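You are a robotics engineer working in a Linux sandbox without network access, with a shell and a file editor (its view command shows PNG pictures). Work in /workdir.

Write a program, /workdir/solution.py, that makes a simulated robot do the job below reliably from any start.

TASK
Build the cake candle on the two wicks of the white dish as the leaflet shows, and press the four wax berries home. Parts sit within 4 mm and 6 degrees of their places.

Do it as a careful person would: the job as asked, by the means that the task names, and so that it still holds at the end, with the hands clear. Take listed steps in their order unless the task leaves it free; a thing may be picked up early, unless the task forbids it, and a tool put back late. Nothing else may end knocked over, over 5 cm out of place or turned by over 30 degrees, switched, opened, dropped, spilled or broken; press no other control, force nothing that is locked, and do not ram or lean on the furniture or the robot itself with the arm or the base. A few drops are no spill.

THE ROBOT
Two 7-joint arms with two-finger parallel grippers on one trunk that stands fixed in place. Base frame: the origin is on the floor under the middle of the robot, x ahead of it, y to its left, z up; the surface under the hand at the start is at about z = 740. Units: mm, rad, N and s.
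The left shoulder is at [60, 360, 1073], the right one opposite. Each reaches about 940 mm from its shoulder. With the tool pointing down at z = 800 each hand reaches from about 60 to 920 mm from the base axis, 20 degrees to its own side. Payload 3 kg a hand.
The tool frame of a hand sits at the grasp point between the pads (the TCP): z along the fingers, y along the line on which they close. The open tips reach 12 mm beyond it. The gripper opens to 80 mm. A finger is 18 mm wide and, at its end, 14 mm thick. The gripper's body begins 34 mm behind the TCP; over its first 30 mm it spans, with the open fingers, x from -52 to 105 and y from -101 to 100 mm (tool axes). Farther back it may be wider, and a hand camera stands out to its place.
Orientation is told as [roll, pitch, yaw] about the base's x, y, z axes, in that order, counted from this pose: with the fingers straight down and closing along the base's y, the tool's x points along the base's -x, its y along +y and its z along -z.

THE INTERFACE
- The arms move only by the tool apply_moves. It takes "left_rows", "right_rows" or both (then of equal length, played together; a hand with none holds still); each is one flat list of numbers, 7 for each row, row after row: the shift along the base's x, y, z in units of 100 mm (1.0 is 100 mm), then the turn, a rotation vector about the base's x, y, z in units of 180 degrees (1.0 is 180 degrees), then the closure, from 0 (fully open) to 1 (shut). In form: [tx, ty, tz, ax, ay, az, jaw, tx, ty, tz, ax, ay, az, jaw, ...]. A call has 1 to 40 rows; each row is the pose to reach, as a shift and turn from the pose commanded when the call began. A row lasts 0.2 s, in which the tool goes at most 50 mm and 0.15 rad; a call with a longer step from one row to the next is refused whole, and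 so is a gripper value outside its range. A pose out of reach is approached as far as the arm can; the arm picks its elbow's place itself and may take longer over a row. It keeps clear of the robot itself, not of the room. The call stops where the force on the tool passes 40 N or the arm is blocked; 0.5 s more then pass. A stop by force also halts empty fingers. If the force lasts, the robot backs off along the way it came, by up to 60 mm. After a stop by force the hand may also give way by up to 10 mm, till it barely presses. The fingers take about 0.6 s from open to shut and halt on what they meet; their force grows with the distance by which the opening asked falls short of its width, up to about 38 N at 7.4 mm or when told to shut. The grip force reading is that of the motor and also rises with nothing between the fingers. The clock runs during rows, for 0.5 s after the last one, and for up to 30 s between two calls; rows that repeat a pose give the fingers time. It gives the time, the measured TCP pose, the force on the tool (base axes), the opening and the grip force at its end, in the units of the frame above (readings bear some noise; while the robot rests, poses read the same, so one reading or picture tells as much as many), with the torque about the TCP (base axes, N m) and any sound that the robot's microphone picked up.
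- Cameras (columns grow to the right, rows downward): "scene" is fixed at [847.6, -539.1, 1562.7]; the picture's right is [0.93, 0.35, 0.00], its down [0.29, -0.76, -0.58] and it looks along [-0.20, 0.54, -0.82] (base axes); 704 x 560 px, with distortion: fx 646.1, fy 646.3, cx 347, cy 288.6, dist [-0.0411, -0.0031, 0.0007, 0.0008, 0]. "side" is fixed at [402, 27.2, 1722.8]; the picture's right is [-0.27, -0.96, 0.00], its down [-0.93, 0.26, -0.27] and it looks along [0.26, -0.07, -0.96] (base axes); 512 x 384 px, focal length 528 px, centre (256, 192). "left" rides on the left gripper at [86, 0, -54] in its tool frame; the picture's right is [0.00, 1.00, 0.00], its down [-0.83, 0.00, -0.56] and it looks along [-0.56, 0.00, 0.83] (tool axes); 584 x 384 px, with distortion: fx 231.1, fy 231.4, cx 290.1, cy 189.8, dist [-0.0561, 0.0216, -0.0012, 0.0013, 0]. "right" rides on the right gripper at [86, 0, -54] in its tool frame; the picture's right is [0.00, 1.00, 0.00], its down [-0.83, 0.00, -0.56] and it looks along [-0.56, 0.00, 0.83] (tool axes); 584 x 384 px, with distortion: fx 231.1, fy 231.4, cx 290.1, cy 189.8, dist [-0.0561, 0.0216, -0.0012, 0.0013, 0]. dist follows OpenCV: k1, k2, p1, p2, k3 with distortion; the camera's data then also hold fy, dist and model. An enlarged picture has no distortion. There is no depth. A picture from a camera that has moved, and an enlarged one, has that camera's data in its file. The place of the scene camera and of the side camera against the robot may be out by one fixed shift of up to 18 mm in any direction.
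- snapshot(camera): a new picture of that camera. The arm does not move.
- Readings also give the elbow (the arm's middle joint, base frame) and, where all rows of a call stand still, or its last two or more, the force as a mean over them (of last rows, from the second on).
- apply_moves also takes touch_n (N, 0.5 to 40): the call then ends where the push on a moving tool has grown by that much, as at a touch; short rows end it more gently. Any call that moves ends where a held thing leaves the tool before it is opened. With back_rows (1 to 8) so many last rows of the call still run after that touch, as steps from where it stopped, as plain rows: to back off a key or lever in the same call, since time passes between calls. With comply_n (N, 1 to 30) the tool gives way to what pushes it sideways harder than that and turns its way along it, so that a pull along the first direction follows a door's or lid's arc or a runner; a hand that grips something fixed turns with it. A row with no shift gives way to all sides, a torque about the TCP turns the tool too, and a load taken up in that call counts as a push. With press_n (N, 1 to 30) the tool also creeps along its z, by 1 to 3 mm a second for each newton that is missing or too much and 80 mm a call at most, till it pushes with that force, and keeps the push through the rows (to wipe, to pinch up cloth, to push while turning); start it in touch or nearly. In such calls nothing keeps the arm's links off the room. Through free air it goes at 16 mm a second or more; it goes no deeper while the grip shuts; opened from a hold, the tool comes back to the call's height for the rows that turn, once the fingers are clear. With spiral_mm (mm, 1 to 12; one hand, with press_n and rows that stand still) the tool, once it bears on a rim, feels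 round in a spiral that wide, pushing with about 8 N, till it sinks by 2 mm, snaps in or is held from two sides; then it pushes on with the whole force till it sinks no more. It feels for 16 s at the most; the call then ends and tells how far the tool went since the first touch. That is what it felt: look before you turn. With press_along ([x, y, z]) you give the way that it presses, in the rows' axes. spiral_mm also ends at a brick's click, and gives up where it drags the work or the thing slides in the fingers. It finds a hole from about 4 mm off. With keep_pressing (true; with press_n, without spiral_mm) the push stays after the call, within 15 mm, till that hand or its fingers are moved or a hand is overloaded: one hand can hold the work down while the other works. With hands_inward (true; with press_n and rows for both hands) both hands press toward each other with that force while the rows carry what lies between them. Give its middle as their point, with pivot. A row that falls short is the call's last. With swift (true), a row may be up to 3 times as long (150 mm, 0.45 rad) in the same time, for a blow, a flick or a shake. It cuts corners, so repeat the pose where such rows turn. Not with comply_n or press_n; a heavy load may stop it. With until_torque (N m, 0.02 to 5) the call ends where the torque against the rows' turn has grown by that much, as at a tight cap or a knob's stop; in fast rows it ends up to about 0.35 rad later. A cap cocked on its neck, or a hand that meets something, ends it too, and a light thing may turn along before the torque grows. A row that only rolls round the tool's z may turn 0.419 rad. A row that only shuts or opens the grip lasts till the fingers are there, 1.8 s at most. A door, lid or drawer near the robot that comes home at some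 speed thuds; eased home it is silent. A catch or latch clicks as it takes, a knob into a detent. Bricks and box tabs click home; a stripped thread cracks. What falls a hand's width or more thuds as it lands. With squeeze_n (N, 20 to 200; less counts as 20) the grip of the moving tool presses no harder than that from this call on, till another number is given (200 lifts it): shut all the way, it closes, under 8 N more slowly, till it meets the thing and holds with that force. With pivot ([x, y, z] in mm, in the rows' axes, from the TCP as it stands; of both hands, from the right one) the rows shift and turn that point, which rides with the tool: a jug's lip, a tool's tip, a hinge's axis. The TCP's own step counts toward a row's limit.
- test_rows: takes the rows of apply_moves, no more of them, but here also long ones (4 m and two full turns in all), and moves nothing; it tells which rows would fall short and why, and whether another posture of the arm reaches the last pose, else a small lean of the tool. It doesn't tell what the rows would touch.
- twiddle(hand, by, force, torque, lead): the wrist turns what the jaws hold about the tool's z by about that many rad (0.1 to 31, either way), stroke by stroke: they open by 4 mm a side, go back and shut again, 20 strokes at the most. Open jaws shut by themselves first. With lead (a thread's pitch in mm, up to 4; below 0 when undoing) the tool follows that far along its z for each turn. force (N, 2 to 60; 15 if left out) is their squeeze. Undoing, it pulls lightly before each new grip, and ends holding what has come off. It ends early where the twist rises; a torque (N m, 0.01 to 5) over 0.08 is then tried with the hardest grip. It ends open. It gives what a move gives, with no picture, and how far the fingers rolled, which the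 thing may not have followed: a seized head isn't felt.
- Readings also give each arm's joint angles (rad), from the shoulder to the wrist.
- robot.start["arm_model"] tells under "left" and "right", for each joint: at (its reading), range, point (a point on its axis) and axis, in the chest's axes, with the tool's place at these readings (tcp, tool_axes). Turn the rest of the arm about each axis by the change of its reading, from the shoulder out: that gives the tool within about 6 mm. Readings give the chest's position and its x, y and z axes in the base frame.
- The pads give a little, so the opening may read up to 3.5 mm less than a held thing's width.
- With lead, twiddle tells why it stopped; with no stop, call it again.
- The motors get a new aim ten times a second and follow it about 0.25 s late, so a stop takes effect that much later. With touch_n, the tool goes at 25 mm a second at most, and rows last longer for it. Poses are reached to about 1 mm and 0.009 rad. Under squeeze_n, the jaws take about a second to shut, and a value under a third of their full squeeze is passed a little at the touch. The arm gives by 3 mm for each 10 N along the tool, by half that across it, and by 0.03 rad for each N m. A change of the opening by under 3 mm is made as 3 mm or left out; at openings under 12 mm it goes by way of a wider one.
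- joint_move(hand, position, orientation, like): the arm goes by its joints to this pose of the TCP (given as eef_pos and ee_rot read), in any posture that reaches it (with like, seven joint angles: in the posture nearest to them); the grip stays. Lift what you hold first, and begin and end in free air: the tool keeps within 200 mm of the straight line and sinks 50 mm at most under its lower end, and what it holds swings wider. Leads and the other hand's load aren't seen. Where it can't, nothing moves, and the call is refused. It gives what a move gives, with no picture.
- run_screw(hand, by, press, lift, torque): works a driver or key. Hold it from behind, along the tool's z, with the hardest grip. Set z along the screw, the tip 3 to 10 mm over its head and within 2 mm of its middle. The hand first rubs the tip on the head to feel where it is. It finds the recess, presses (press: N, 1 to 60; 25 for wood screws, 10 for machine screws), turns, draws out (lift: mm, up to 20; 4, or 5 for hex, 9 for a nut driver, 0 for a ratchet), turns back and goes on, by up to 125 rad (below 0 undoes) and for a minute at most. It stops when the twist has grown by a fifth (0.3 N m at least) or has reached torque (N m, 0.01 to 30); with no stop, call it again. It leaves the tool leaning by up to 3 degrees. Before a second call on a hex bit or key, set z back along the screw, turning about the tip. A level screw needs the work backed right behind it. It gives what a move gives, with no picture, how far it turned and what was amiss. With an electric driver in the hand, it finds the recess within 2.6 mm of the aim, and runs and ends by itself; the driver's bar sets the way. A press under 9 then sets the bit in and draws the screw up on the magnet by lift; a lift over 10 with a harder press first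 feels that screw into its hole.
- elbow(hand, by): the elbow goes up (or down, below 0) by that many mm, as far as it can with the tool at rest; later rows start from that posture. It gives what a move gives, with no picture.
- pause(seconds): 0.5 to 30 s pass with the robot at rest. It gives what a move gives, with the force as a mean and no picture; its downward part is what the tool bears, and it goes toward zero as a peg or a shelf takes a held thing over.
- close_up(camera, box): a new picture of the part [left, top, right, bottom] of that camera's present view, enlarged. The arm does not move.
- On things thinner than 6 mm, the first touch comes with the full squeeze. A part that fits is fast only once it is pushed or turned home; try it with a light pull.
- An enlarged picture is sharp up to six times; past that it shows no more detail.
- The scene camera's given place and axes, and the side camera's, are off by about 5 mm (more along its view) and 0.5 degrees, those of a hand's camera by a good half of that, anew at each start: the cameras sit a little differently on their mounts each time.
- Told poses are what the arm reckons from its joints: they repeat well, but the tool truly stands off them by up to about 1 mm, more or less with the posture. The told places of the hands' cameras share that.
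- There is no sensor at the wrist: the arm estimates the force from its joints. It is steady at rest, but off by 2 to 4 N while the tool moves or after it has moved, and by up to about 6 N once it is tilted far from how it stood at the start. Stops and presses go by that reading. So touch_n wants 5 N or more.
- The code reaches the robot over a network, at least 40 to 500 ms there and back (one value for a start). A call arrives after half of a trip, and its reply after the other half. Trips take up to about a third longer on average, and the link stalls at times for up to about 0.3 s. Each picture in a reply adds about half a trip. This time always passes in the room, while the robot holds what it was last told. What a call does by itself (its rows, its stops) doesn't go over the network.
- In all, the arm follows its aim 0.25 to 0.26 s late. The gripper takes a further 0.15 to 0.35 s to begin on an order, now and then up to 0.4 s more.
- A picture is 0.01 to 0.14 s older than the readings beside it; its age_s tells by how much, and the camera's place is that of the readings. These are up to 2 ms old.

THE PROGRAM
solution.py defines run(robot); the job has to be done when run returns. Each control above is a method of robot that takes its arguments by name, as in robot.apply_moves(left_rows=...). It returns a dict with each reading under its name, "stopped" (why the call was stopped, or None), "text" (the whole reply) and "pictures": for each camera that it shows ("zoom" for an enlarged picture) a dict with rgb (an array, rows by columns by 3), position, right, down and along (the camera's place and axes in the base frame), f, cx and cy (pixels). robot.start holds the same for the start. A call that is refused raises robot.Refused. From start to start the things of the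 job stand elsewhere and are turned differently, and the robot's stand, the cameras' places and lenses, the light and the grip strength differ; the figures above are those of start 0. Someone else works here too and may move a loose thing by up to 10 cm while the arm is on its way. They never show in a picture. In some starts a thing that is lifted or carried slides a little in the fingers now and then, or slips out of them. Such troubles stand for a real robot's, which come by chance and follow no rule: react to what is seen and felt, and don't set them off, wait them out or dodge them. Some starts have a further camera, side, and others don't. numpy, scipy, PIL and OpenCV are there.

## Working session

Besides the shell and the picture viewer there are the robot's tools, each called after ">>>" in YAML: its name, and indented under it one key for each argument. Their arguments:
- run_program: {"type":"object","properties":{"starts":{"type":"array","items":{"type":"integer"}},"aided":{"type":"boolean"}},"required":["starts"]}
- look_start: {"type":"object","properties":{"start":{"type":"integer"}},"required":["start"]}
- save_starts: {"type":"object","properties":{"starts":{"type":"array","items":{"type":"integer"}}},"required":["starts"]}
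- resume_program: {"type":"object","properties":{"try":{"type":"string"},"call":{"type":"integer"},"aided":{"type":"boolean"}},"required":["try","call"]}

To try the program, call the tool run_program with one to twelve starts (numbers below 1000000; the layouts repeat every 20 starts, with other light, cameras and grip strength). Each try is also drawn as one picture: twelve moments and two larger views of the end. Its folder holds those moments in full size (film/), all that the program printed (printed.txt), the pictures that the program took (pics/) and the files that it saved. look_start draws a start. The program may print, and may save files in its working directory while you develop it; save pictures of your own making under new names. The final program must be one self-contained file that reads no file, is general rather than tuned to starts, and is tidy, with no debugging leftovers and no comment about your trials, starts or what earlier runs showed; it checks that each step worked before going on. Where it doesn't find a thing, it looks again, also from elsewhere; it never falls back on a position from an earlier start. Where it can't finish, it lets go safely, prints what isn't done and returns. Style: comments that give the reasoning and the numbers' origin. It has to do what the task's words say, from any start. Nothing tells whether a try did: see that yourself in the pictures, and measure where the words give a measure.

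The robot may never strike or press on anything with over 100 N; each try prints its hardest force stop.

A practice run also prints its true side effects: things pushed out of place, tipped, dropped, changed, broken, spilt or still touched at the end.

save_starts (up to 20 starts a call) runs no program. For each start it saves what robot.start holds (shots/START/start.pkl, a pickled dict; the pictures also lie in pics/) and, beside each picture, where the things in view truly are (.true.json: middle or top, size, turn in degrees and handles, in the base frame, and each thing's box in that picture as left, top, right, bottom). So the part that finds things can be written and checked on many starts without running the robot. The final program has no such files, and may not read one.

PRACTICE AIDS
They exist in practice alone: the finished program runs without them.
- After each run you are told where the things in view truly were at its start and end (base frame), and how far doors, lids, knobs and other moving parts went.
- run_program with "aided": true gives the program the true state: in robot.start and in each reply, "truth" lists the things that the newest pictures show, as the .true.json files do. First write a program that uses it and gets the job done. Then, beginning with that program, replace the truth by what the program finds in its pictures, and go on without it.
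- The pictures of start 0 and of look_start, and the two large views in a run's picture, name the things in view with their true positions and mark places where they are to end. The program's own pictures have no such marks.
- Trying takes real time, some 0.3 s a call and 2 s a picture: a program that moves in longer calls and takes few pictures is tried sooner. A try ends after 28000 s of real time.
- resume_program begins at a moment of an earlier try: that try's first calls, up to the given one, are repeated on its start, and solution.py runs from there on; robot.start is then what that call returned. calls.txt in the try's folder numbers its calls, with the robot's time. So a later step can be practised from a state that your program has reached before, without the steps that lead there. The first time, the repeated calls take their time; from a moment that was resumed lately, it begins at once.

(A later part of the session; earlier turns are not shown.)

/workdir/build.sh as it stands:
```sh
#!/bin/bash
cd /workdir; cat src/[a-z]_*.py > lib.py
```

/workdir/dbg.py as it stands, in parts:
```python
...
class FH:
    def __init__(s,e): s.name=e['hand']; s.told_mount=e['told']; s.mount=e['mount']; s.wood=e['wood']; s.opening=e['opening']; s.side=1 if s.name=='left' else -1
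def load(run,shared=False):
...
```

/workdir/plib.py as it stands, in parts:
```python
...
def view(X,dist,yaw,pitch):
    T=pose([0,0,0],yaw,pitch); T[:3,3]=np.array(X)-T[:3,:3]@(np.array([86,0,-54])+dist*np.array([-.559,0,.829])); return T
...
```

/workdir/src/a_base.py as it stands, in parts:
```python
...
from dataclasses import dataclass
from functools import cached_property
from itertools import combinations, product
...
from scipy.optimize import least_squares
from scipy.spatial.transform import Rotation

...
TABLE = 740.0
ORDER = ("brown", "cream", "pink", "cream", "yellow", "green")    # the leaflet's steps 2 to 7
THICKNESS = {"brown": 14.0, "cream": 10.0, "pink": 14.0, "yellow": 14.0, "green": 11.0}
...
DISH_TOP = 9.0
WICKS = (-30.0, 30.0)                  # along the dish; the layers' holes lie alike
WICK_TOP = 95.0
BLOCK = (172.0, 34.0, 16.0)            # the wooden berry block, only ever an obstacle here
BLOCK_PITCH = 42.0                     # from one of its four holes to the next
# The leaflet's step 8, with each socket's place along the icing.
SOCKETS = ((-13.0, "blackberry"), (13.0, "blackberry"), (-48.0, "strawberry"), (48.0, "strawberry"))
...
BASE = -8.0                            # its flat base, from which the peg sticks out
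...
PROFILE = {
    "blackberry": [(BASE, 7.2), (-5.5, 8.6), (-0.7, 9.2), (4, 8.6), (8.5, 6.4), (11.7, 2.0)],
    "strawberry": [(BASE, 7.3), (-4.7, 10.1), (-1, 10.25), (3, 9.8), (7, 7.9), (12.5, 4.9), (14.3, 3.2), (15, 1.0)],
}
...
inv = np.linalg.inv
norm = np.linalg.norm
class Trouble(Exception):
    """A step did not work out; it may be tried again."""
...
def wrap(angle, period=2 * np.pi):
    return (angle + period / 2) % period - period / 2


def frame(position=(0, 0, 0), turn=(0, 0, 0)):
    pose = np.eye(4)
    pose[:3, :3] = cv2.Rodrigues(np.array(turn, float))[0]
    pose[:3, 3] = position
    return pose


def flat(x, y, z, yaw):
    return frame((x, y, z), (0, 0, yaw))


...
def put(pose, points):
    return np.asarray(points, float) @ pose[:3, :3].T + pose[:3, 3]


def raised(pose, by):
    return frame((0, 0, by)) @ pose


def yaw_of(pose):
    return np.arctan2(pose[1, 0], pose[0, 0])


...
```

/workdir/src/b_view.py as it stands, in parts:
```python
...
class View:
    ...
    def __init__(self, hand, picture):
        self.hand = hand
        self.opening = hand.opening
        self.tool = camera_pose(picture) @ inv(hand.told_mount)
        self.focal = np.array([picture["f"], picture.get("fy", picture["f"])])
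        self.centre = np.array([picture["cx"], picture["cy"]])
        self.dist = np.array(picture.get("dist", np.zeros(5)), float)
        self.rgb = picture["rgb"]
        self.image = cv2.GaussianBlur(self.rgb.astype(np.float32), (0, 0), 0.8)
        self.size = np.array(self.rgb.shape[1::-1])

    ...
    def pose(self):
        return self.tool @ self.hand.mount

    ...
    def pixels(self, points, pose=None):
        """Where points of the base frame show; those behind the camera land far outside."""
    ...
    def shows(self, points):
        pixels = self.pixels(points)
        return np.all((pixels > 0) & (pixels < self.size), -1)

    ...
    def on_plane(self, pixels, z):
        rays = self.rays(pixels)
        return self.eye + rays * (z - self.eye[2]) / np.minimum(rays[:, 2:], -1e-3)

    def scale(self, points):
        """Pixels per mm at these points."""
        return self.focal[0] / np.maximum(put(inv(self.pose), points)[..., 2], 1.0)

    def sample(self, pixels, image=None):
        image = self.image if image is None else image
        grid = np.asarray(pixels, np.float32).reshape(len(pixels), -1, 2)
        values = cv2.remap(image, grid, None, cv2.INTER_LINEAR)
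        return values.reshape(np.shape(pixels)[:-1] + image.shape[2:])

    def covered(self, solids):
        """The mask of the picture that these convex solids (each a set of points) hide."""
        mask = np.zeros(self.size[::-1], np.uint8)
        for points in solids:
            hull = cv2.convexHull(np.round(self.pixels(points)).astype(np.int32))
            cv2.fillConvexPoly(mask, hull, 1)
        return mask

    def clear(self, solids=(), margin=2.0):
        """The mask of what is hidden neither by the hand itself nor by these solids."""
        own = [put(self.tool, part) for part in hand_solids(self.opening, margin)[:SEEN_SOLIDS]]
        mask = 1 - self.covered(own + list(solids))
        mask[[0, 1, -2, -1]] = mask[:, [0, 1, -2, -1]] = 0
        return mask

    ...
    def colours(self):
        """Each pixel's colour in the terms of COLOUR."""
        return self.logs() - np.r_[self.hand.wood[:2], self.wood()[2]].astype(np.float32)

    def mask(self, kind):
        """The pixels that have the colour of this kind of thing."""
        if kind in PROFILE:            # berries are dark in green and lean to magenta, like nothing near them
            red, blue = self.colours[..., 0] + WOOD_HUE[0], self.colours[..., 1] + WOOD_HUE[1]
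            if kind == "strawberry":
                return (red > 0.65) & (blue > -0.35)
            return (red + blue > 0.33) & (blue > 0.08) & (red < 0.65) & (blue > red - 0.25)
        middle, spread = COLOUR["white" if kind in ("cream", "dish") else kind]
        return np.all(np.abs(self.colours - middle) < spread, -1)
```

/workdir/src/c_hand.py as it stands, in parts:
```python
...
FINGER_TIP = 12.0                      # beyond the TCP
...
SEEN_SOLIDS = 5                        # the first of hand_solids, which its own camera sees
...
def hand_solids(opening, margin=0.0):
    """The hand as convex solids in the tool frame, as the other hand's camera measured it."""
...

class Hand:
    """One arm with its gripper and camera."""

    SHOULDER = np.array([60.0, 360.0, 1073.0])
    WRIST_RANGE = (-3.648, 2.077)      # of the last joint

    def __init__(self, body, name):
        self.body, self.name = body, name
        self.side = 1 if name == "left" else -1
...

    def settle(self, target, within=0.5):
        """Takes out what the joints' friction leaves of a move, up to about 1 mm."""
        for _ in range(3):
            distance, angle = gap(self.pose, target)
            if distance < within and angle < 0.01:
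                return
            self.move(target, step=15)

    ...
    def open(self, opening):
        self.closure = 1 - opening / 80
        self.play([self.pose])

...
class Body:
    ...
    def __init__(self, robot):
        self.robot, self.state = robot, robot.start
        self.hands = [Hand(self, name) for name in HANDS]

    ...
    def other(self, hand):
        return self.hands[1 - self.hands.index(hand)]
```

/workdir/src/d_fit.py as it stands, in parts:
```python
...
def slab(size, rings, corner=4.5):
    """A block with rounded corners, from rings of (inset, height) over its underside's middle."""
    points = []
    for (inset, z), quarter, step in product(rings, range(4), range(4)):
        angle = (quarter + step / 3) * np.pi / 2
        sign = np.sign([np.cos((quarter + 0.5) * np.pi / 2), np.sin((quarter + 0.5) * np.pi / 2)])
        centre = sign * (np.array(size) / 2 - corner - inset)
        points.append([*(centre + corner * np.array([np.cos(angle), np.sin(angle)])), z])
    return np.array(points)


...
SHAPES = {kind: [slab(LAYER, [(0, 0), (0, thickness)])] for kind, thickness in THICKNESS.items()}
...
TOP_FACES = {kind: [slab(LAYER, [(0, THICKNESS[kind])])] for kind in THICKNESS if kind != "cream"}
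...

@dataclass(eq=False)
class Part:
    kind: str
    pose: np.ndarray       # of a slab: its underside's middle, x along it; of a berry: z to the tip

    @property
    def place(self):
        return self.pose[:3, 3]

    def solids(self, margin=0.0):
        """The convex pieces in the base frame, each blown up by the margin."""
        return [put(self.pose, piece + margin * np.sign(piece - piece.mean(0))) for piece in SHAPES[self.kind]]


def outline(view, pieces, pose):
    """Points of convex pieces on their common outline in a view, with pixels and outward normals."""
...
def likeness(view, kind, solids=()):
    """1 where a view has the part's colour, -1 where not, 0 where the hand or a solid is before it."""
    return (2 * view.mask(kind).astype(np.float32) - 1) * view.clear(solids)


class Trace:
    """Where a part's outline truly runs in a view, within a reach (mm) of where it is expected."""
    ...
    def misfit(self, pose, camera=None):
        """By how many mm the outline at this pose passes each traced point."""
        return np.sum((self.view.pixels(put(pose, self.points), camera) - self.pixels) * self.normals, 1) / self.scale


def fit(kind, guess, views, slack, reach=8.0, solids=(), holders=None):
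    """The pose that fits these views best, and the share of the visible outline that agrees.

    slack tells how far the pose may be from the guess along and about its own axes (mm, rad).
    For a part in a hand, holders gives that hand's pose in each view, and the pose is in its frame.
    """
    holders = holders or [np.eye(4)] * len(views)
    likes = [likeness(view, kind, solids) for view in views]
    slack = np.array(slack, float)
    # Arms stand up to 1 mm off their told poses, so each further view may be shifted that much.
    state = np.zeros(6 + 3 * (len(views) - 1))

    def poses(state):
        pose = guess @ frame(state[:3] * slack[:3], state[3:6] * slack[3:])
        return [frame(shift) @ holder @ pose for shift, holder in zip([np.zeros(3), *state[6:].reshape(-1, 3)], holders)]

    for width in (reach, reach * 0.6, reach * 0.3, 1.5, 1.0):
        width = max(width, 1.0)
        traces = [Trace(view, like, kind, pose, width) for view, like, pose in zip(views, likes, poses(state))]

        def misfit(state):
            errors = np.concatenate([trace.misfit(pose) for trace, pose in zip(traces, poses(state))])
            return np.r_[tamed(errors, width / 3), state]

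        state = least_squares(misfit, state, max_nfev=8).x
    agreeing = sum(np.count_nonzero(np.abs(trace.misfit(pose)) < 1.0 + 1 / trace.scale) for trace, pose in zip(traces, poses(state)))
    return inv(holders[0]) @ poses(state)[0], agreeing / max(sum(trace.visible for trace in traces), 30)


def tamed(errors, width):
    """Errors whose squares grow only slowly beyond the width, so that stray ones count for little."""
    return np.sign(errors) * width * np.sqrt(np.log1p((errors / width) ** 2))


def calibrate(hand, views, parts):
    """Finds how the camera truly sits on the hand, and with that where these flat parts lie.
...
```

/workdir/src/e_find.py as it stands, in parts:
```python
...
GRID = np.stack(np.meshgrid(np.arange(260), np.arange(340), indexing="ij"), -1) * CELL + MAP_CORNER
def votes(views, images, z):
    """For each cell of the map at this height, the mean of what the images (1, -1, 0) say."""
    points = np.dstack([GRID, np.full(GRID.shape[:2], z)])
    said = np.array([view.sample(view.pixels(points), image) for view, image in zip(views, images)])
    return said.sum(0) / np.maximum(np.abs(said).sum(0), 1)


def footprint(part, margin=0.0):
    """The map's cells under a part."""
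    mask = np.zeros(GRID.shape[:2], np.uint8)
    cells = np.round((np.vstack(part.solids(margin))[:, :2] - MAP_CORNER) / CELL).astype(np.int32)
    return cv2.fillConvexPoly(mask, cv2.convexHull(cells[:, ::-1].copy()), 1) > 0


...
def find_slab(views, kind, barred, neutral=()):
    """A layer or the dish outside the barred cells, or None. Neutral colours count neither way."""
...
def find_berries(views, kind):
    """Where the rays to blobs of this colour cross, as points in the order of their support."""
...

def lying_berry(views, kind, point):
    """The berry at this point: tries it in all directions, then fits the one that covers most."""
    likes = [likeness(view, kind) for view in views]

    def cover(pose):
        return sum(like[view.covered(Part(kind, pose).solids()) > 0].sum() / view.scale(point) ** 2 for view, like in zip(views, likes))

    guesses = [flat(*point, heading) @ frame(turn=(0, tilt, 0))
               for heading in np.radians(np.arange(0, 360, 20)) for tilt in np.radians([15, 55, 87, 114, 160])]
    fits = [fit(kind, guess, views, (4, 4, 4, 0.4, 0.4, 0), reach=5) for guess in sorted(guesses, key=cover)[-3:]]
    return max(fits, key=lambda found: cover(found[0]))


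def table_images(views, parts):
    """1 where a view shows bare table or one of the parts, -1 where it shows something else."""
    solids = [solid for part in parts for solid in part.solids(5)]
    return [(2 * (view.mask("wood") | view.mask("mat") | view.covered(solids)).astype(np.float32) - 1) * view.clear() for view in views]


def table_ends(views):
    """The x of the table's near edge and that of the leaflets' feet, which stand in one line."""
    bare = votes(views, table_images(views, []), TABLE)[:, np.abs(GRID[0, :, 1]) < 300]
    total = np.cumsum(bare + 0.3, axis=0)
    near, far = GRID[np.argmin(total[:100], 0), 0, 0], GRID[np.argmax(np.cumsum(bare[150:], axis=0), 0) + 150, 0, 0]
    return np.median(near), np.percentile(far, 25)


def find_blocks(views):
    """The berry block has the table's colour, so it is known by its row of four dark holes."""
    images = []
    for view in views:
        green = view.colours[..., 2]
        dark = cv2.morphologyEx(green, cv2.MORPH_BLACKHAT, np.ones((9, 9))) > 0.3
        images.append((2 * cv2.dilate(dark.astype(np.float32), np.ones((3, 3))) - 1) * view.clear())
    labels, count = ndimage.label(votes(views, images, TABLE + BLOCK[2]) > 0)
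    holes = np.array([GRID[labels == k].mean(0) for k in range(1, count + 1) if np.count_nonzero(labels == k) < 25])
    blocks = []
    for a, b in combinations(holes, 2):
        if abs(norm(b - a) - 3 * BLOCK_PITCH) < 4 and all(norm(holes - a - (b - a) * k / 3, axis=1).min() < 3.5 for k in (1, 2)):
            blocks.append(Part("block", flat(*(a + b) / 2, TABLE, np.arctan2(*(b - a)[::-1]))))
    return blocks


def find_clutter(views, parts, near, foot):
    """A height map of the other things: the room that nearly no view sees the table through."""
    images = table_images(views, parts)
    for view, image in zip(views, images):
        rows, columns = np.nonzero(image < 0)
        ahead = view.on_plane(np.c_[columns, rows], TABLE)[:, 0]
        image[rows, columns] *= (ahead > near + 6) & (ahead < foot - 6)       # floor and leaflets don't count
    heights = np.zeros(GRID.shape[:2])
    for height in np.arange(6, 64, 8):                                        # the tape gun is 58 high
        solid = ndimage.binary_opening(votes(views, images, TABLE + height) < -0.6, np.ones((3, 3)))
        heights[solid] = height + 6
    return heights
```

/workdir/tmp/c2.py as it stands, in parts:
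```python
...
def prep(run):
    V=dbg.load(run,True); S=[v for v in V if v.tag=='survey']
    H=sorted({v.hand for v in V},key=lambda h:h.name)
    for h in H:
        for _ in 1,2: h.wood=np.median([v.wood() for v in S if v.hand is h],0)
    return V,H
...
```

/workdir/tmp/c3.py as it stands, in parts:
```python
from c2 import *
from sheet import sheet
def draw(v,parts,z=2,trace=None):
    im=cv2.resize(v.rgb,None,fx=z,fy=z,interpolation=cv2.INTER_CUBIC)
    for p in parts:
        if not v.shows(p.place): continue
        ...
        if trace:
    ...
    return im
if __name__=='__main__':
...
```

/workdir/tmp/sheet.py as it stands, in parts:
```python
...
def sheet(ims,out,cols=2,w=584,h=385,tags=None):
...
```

View /workdir/tmp/s.png

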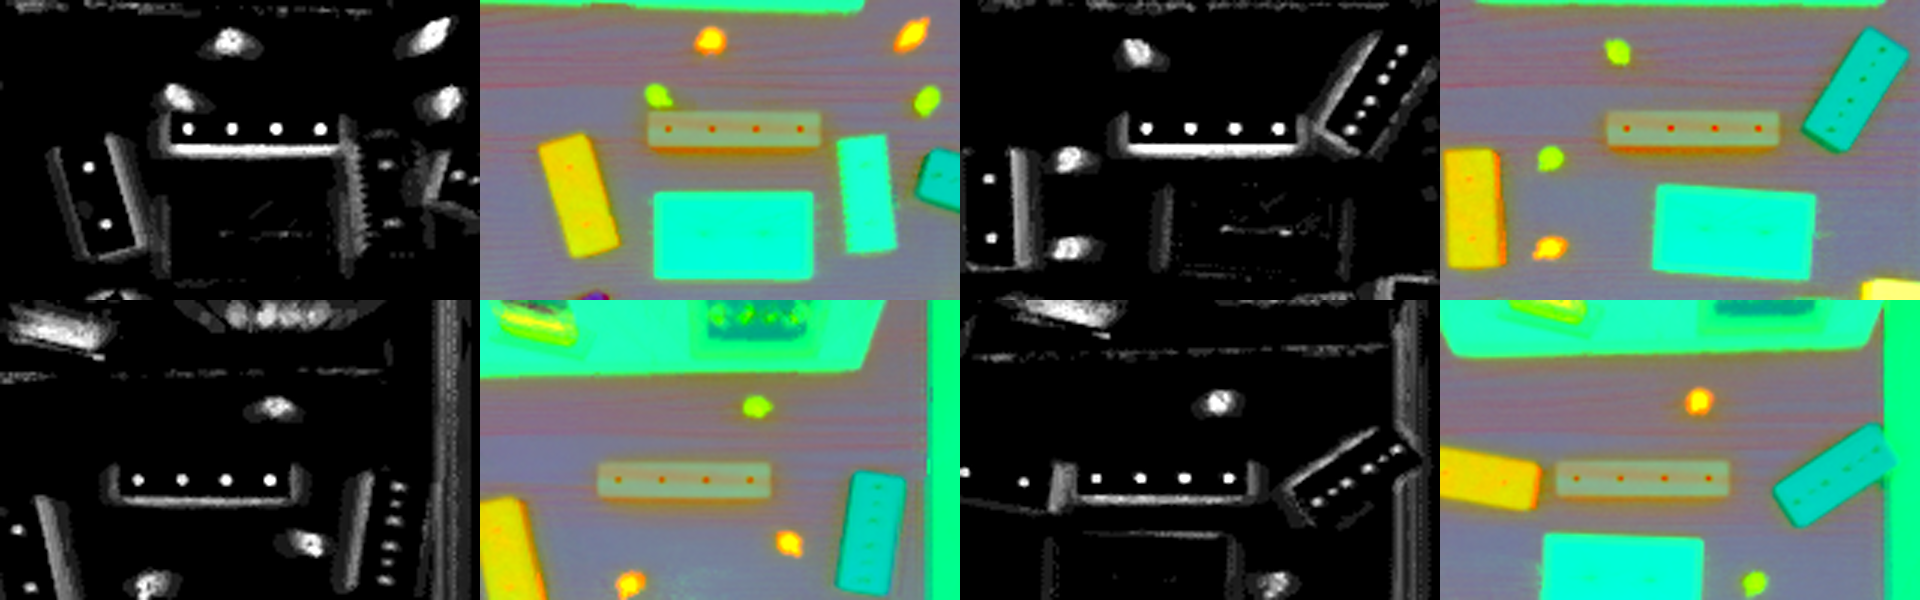

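```bash
cd /workdir; python - <<'EOF'
s=open('src/a_base.py').read()
s=s.replace('BLOCK_PITCH = 42.0 ','BLOCK_PITCH = 44.0 ')
s=s.replace('from functools import cached_property','from functools import cache, cached_property')
open('src/a_base.py','w').write(s)

s=open('src/c_hand.py').read()
a=s.index('SEEN_SOLIDS'); b=s.index('class Hand:')
s=s[:a]+'''SEEN_BOXES = 7                         # the first of hand_boxes, which its own camera sees


def hand_boxes(opening):
    """The hand as boxes (x, y and z ranges) in the tool frame, as the other hand's camera measured it."""
    finger = [((-9, 9), (0, 14.5), (-6, FINGER_TIP)), ((-10, 10), (6, 20), (-15, -6)), ((-11, 11), (8, 26), (-34, -15))]
    boxes = [(x, sorted(side * (opening / 2 + np.array(y))), z) for side in (1, -1) for x, y, z in finger]
    return np.array(boxes + [
        ((-19, 19), (-101, 101), (-100, -34)), ((-32, 32), (-45, 45), (-106, -60)),        # palm
        ((-52, -29), (-17, 17), (-81, -44)),                                               # box on its back
        ((72, 105), (-14, 14), (-81, -47)), ((25, 90), (-14, 14), (-100, -72)),            # camera, stalk
        ((-45, 45), (-45, 45), (-240, -106)), ((-80, -40), (40, 80), (-140, -106))], float)    # wrist, knob


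def corners(box, margin=0.0):
    return np.array(list(product(*(np.asarray(box) + (-margin, margin)))))


'''+s[b:]
s=s.replace('''    def settle(self''','''    @property
    def holding(self):
        """Jaws that were told to shut read under 1 mm when empty; the thinnest thing, a peg, reads 4."""
        return self.closure == 1 and self.opening > 2

    def settle(self''')
open('src/c_hand.py','w').write(s)

s=open('src/b_view.py').read()
s=s.replace("own = [put(self.tool, part) for part in hand_solids(self.opening, margin)[:SEEN_SOLIDS]]","own = [put(self.tool, corners(box, margin)) for box in hand_boxes(self.opening)[:SEEN_BOXES]]")
s=s.replace("def clear(self, solids=(), margin=2.0):","def clear(self, solids=(), margin=1.0):")
open('src/b_view.py','w').write(s)

s=open('src/d_fit.py').read()
a=s.index('def fit('); b=s.index('def tamed(')
s=s[:a]+'''def fit(kind, guess, views, slack, reach=8.0, solids=(), holder=None):
    """The pose that fits these views best, and the share of the visible outline that agrees with it.

    slack tells how far the pose may be from the guess, along and about its own axes (mm, rad).
    The pose of a part that a hand holds is given and returned in that hand's frame.
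    """
    likes = [likeness(view, kind, solids) for view in views]
    slack = np.array(slack, float)
    # Knobbly outlines may run a little inside or outside the shape, which is no sign of distance.
    swell = 0.0 if kind in TOP_FACES else 0.1 if kind == "dish" else 0.5
    state = np.zeros(10)

    def pose_of(state):
        return guess @ frame(state[:3] * slack[:3], state[3:6] * slack[3:])

    def shown(state):
        """The part's pose for each view. The two arms' told poses disagree by up to 2 mm."""
        if holder is None:
            return [pose_of(state)] * len(views)
        return [frame(2 * state[7:] * (view.hand is not holder)) @ view.tools[holder] @ pose_of(state) for view in views]

    def errors(state):
        return [trace.misfit(pose) + swell * state[6] for trace, pose in zip(traces, shown(state))]

    for width in np.maximum([reach, reach * 0.6, reach * 0.3, 1.5, 1.0], 1.0):
        traces = [Trace(view, like, kind, pose, width) for view, like, pose in zip(views, likes, shown(state))]
        state = least_squares(lambda s: np.r_[tamed(np.concatenate(errors(s)), width / 2), s], state, max_nfev=8).x
    agreeing = sum(np.count_nonzero(np.abs(error) < 1 + 1 / trace.scale) for trace, error in zip(traces, errors(state)))
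    return pose_of(state), agreeing / max(sum(trace.visible for trace in traces), 24)


'''+s[b:]
s=s.replace('''    def solids(self, margin=0.0):''','''    @property
    def is_berry(self):
        return self.kind in PROFILE

    def surface(self):
        """Points on it, close enough together that no finger passes between them."""
        return put(self.pose, surface_points(self.kind))

    def solids(self, margin=0.0):''')
s=s.replace('''@dataclass(eq=False)
class Part''','''@cache
def surface_points(kind):
    points = np.vstack(SHAPES[kind])
    if kind in PROFILE:
        return points
    (x, y, top) = points.max(0)
    return np.array(list(product(np.linspace(-x, x, int(x / 2.5)), np.linspace(-y, y, int(y / 2.5)), (top / 3, top))))


@dataclass(eq=False)
class Part''')
open('src/d_fit.py','w').write(s)

s=open('src/b_view.py').read()
s=s.replace('''        self.focal = np''','''        self.tools = {other: self.tool if other is hand else other.pose for other in hand.body.hands}
        self.focal = np''')
open('src/b_view.py','w').write(s)
s=open('src/c_hand.py').read()
s=s.replace('''        self.robot, self.state = robot, robot.start
        self.hands = [Hand''','''        self.robot, self.state, self.hands = robot, robot.start, []
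        self.hands = [Hand''')
open('src/c_hand.py','w').write(s)

s=open('src/e_find.py').read()
a=s.index('def lying_berry'); b=s.index('def table_images')
s=s[:a]+'''def lying_berry(views, kind, point, solids=()):
    """The pose of the berry at this point, and how well it agrees: it is tried in all directions."""
    likes = [likeness(view, kind, solids) for view in views]

    def cover(pose):
        return sum(like[view.covered(Part(kind, pose).solids()) > 0].sum() / view.scale(point) ** 2 for view, like in zip(views, likes))

    # From upright: a blackberry rests at 87 degrees and a strawberry at 114; either may lean or stand.
    guesses = [flat(*point, heading) @ frame(turn=(0, tilt, 0))
               for heading in np.radians(np.arange(0, 360, 20)) for tilt in np.radians([20, 55, 87, 114, 160])]
    fits = [fit(kind, guess, views, (4, 4, 4, 0.4, 0.4, 0), 5, solids) for guess in sorted(guesses, key=cover)[-3:]]
    return max(fits, key=lambda found: cover(found[0]))


'''+s[b:]
a=s.index('def table_ends'); b=s.index('def find_blocks')
s=s[:a]+'''def table_ends(views):
    """The x of the table's near edge, and the frame of the leaflet's foot (x from the robot away)."""
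    middle = np.abs(GRID[0, :, 1]) < 300
    bare, xs, ys = votes(views, table_images(views, []), TABLE)[:, middle], GRID[:, 0, 0], GRID[0, middle, 1]
    near = xs[np.argmin(np.cumsum(bare[:100] + 0.3, axis=0), 0)]
    far = xs[150 + np.argmax(np.cumsum(bare[150:], axis=0), 0)]
    # The leaflet hides the table over more than half of this width, from one straight line on.
    slope, x = max(product(np.arange(-0.2, 0.2, 0.01), xs[150:230]), key=lambda line: np.sum(np.maximum(5 - np.abs(far - line[0] * ys - line[1]), 0)))
    return np.median(near), flat(x, 0, TABLE, -np.arctan(slope))


'''+s[b:]
s=s.replace('''        ahead = view.on_plane(np.c_[columns, rows], TABLE)[:, 0]
        image[rows, columns] *= (ahead > near + 6) & (ahead < foot - 6)       # floor and leaflets don't count''','''        spots = view.on_plane(np.c_[columns, rows], TABLE)
        image[rows, columns] *= (spots[:, 0] > near + 6) & (put(inv(foot), spots)[:, 0] < -8)    # not floor or leaflet''')
s=s.replace('''    heights = np.zeros(GRID.shape[:2])
    for height in np.arange(6, 64, 8):                                        # the tape gun is 58 high
        solid = ndimage.binary_opening(votes(views, images, TABLE + height) < -0.6, np.ones((3, 3)))
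        heights[solid] = height + 6
    return heights''','''    points = []
    for z in TABLE + np.arange(6, 64, 8):                                     # the tape gun is 58 high
        cells = GRID[ndimage.binary_opening(votes(views, images, z) < -0.6, np.ones((3, 3)))]
        points.append(np.c_[cells, np.full(len(cells), z + 3)])
    return np.vstack(points)''')
s=s.replace('"""A height map of the other things: the room that nearly no view sees the table through."""','"""Points that fill the other things: the room through which nearly no view sees the table."""')
s=s.replace('''    labels, count = ndimage.label(votes(views, images, TABLE + BLOCK[2]) > 0)
    holes = np.array([GRID[labels == k].mean(0) for k in range(1, count + 1) if np.count_nonzero(labels == k) < 25])''','''    labels, _ = ndimage.label(votes(views, images, TABLE + BLOCK[2]) > 0.2)
    holes = np.array([GRID[patch].mean((0, 1)) for patch in ndimage.find_objects(labels) if max(labels[patch].shape) < 7])''')
open('src/e_find.py','w').write(s)

s=open('dbg.py').read()
s=s.replace("s.side=1 if s.name=='left' else -1","s.side=1 if s.name=='left' else -1; s.body=type('B',(),{'hands':[]})")
open('dbg.py','w').write(s)
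EOF
cat > src/f_scene.py <<'EOF'
# ---------------------------------------------------------------------------------------------
# What stands where
# ---------------------------------------------------------------------------------------------
LEAFLET_LEAN = np.radians(17)          # it leans back by about 20 degrees
LEAFLET_TOP = TABLE + 280


class Scene:
    """The latest knowledge of the table, and how much room it leaves a hand."""

    def __init__(self):
        self.dish = None
        self.stacked = 0               # layers of ORDER that are on the wicks
        self.seated = []               # entries of SOCKETS whose berry is in
        self.loose = []                # layers and berries that lie about
        self.clutter = np.zeros((0, 3))
        self.near, self.foot = 0.0, frame((2000, 0, TABLE))

    def seat(self, level):
        """Where the layer with this index belongs."""
        return raised(self.dish.pose, DISH_TOP + sum(THICKNESS[kind] for kind in ORDER[:level]))

    def socket(self, along, icing=None):
        """Where the berry at this place along the icing belongs."""
        return (self.seat(len(ORDER) - 1) if icing is None else icing) @ frame((along, 0, THICKNESS[ORDER[-1]] - BASE))

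    def cake(self):
        """What is on the dish."""
        return ([Part(kind, self.seat(level)) for level, kind in enumerate(ORDER[:self.stacked])]
                + [Part(kind, self.socket(along)) for along, kind in self.seated])

    def wicks(self):
        return put(self.dish.pose, [(along, 0, z) for along in WICKS for z in np.arange(WICK_TOP, DISH_TOP, -4)])

    def obstacles(self, but=None):
        parts = [self.dish] + self.cake() + [part for part in self.loose if part is not but]
        return np.vstack([self.clutter, self.wicks()] + [part.surface() for part in parts])

    def beyond_foot(self, points):
        return put(inv(self.foot), points)[..., 0]

    def room(self, pose, opening, obstacles):
        """The hand's least distance from the obstacles and the leaflet (30 at most), and from the table."""
        boxes = hand_boxes(opening)
        points = put(pose, np.vstack([corners(box) for box in boxes]))
        low = points[points[:, 2] < LEAFLET_TOP]
        leaflet = (low[:, 2] - TABLE) * np.sin(LEAFLET_LEAN) - self.beyond_foot(low) * np.cos(LEAFLET_LEAN)
        close = np.all((obstacles > points.min(0) - 30) & (obstacles < points.max(0) + 30), 1)
        local = put(inv(pose), obstacles[close])
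        outside = np.maximum(np.maximum(boxes[:, None, :, 0] - local, local - boxes[:, None, :, 1]), 0)
        return min(norm(outside, axis=2).min(initial=30), leaflet.min(initial=30)), points[:, 2].min() - TABLE

    def free_spots(self, but, radius):
        """Places on the table with this much room round them, the roomiest first."""
        obstacles = self.obstacles(but)
        spots = GRID[::5, ::5].reshape(-1, 2)
        spots = spots[(spots[:, 0] > self.near + 60) & (np.abs(spots[:, 1]) < 300)]
        spots = spots[self.beyond_foot(np.c_[spots, np.full(len(spots), TABLE)]) < -100]
        to_any = KDTree(obstacles[:, :2]).query(spots)[0]
        # The palm is 101 mm to either side and 46 mm over the finger tips.
        to_tall = KDTree(obstacles[obstacles[:, 2] > TABLE + 30, :2]).query(spots)[0]
        merit = np.minimum(to_any, radius + 35) + 0.4 * np.minimum(to_tall, 140) - 0.04 * norm(spots - (550, 0), axis=1)
        return [spots[k] for k in np.argsort(-merit) if to_any[k] > radius]

    def update(self, views):
        """Finds the dish and the loose layers roughly. Returns the names of those that do not show."""
        self.near, self.foot = table_ends(views)
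        barred = self.beyond_foot(np.dstack([GRID, np.full(GRID.shape[:2], TABLE)])) > -4
        dish = find_slab(views, "dish", barred, set(ORDER[:self.stacked]) - {"cream"})
        if dish is None:
            raise Trouble("the dish does not show")
        if self.dish is not None and abs(wrap(yaw_of(dish.pose) - yaw_of(self.dish.pose))) > np.pi / 2:
            dish.pose = dish.pose @ flat(0, 0, 0, np.pi)        # keeps the sockets' sides as they were
        self.dish, self.loose = dish, []
        barred |= footprint(dish, 3)
        for kind in ORDER[self.stacked:]:
            layer = find_slab(views, kind, barred)
            if layer is not None:
                self.loose.append(layer)
                barred |= footprint(layer, -3)

    def add_berries(self, views):
        """Finds the berries that are not yet seated; other red things are larger or lie off the table."""
        cake = self.cake()
        for kind in PROFILE:
            points = [point for point in find_berries(views, kind)
                      if self.beyond_foot(point) < 0 and all(norm(point - part.place) > 12 for part in cake if part.is_berry)]
            wanted = sum(entry[1] == kind and entry not in self.seated for entry in SOCKETS)
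            for point in points[:wanted]:
                seeing = [view for view in views if view.sample(view.pixels(point[None]), view.clear())[0]]
                closest = sorted(seeing, key=lambda view: norm(view.eye - point))[:4]
                self.loose.append(Part(kind, lying_berry(closest, kind, point)[0]))

    def add_clutter(self, views):
        blocks = [block.surface() for block in find_blocks(views)]
        self.clutter = np.vstack(blocks + [find_clutter(views, [self.dish] + self.cake() + self.loose, self.near, self.foot)])


EOF
sed -i 's/^from scipy.spatial.transform import Rotation/from scipy.spatial import KDTree\nfrom scipy.spatial.transform import Rotation/' src/a_base.py
printf '\n\n' >> src/d_fit.py;  printf '\n\n' >> src/e_find.py; ./build.sh
cat > tmp/c6.py <<'EOF'
from c2 import *
from sheet import sheet
from c3 import draw
ims=[]; bs=[]
for i in(0,5,16,18):
    V,H=prep(f'011_start{i}'); S=[v for v in V if v.tag=='survey']; t=time.time()
    sc=Scene(); sc.update(S)
    for h in H: calibrate(h,[v for v in S if v.hand is h],[sc.dish]+sc.loose)
    sc.update(S); sc.add_berries(S); sc.add_clutter(S); print(i,sc.near,sc.foot[:3,3],np.degrees(yaw_of(sc.foot)),[p.place.round() for p in find_blocks(S)],round(time.time()-t,1))
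    for p in sc.loose[6:]:
        a=p.pose[:3,2]; print('  ',p.kind,p.place,np.degrees([np.arctan2(a[1],a[0]),np.arccos(a[2])]).round())
        for v in sorted([v for v in S if v.shows(p.place)],key=lambda v:norm(v.eye-p.place))[:2]:
            c=(v.pixels(p.place)*5).astype(int); im=cv2.resize(v.rgb,None,fx=5,fy=5,interpolation=cv2.INTER_CUBIC)
            for q in outline(v,SHAPES[p.kind],p.pose)[1]: cv2.circle(im,tuple(np.round((q+.5)*5-.5).astype(int)),1,(0,255,255),-1)
            bs.append(np.pad(im,((100,100),(100,100),(0,0)))[c[1]:c[1]+200,c[0]:c[0]+200])
sheet(bs,'/workdir/tmp/s.png',8,170,170)
EOF
cd tmp; python c6.py
```

```text
0 399.0 [873.   0. 740.] -1.7183580016554683 [array([740., -16., 740.])] 11.3
   blackberry [775.89  62.41 748.98] [-152.   17.]
   blackberry [ 772.2  -212.47  750.09] [157.  17.]
   strawberry [830.32   7.02 751.45] [164.  34.]
   strawberry [ 837.16 -196.11  751.66] [-175.   25.]
5 399.0 [879.   0. 740.] 0.0 [array([740., -14., 740.])] 11.1
   blackberry [712.61 129.09 749.76] [-160.   29.]
   blackberry [819.01  59.69 750.14] [ 38. 171.]
   strawberry [620.75 129.8  751.22] [148.  18.]
   strawberry [443.86  81.12 751.39] [-31.  27.]
16 348.0 [807.   0. 740.] 0.5729386976834768 [array([688.,  34., 740.])] 10.8
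   blackberry [765.03 -37.44 747.78] [-10. 158.]
   blackberry [ 534.3  -100.77  758.51] [98.  7.]
   strawberry [624.76 -72.38 750.47] [-158.   19.]
   strawberry [584.25  90.36 750.67] [-125.   15.]
18 348.0 [828.   0. 740.] 1.145762838175095 [array([690.,  36., 740.])] 11.0
   blackberry [585.85 -78.98 749.36] [111.  12.]
   blackberry [492.84 111.58 748.82] [-167.  167.]
   strawberry [768.08 -20.76 751.91] [165.  27.]
   strawberry [396.1  -80.12 751.97] [-44.  31.]
```

View /workdir/tmp/s.png

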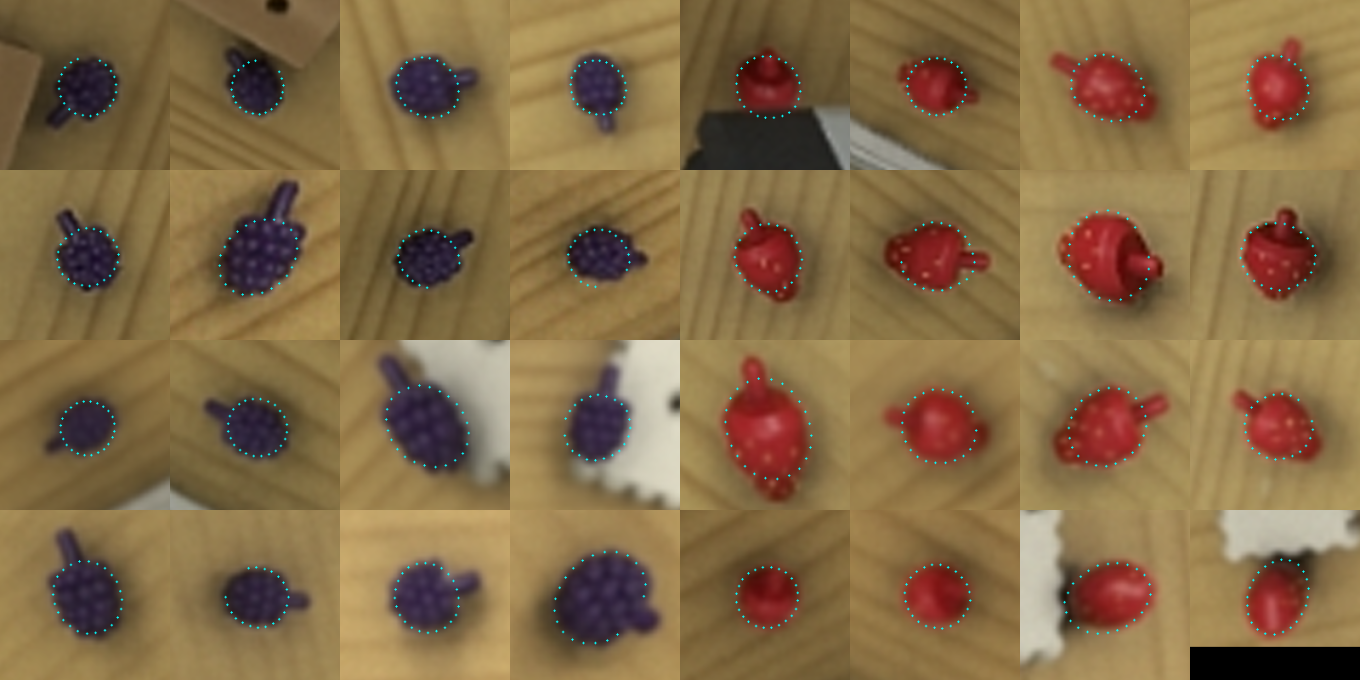

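```bash
cd /workdir; python - <<'EOF'
s=open('src/b_view.py').read()
s=s.replace('''                return (red > 0.65) & (blue > -0.35)
            return (red + blue > 0.33) & (blue > 0.08) & (red < 0.65) & (blue > red - 0.25)''','''                sure, maybe = (red > 0.65) & (blue > -0.35), (red > 0.5) & (blue > -0.45) & (blue < red - 0.55)
            else:
                sure = (red + blue > 0.33) & (blue > 0.08) & (red < 0.65) & (blue > red - 0.25)
                maybe = (red + blue > 0.03) & (blue > red - 0.38) & (red > 0.1) & (self.colours[..., 2] < -0.3)
            # Blur mixes a thin peg with what lies behind it, so near sure pixels the test is milder.
            return sure | (maybe & (cv2.dilate(sure.astype(np.uint8), np.ones((17, 17))) > 0))''')
open('src/b_view.py','w').write(s)
s=open('src/e_find.py').read()
s=s.replace('''    likes = [likeness(view, kind, solids) for view in views]

    def cover''','''    likes = [np.maximum(likeness(view, kind, solids), -0.4) for view in views]     # masks err on the small side

    def cover''')
open('src/e_find.py','w').write(s)
EOF
./build.sh; cd tmp; python c6.py
```

```text
0 399.0 [873.   0. 740.] -1.7183580016554683 [array([740., -16., 740.])] 11.6
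   blackberry [775.43  62.   749.55] [63. 94.]
   blackberry [ 772.23 -212.64  749.85] [-3. 91.]
   strawberry [830.9    6.73 750.51] [-62. 109.]
   strawberry [ 837.57 -196.28  750.34] [128. 122.]
5 399.0 [879.   0. 740.] 0.0 [array([740., -14., 740.])] 10.9
   blackberry [712.84 129.13 749.37] [-44.  90.]
   blackberry [819.01  59.69 750.48] [-139.   79.]
   strawberry [621.27 129.33 749.64] [-51. 116.]
   strawberry [443.71  81.33 750.65] [-102.  111.]
16 348.0 [807.   0. 740.] 0.5729386976834768 [array([688.,  34., 740.])] 10.6
   blackberry [763.94 -37.54 750.31] [-126.   32.]
   blackberry [ 534.11 -100.53  758.34] [-10.  88.]
   strawberry [625.66 -71.91 749.26] [ 34. 120.]
   strawberry [584.5   90.5  749.01] [-24. 111.]
18 348.0 [828.   0. 740.] 1.145762838175095 [array([690.,  36., 740.])] 11.0
   blackberry [585.58 -78.83 749.59] [-20.  87.]
   blackberry [492.9  111.97 749.14] [-72.  88.]
   strawberry [768.6  -20.98 751.39] [-170.   20.]
   strawberry [396.73 -80.6  751.56] [-21.  73.]
```

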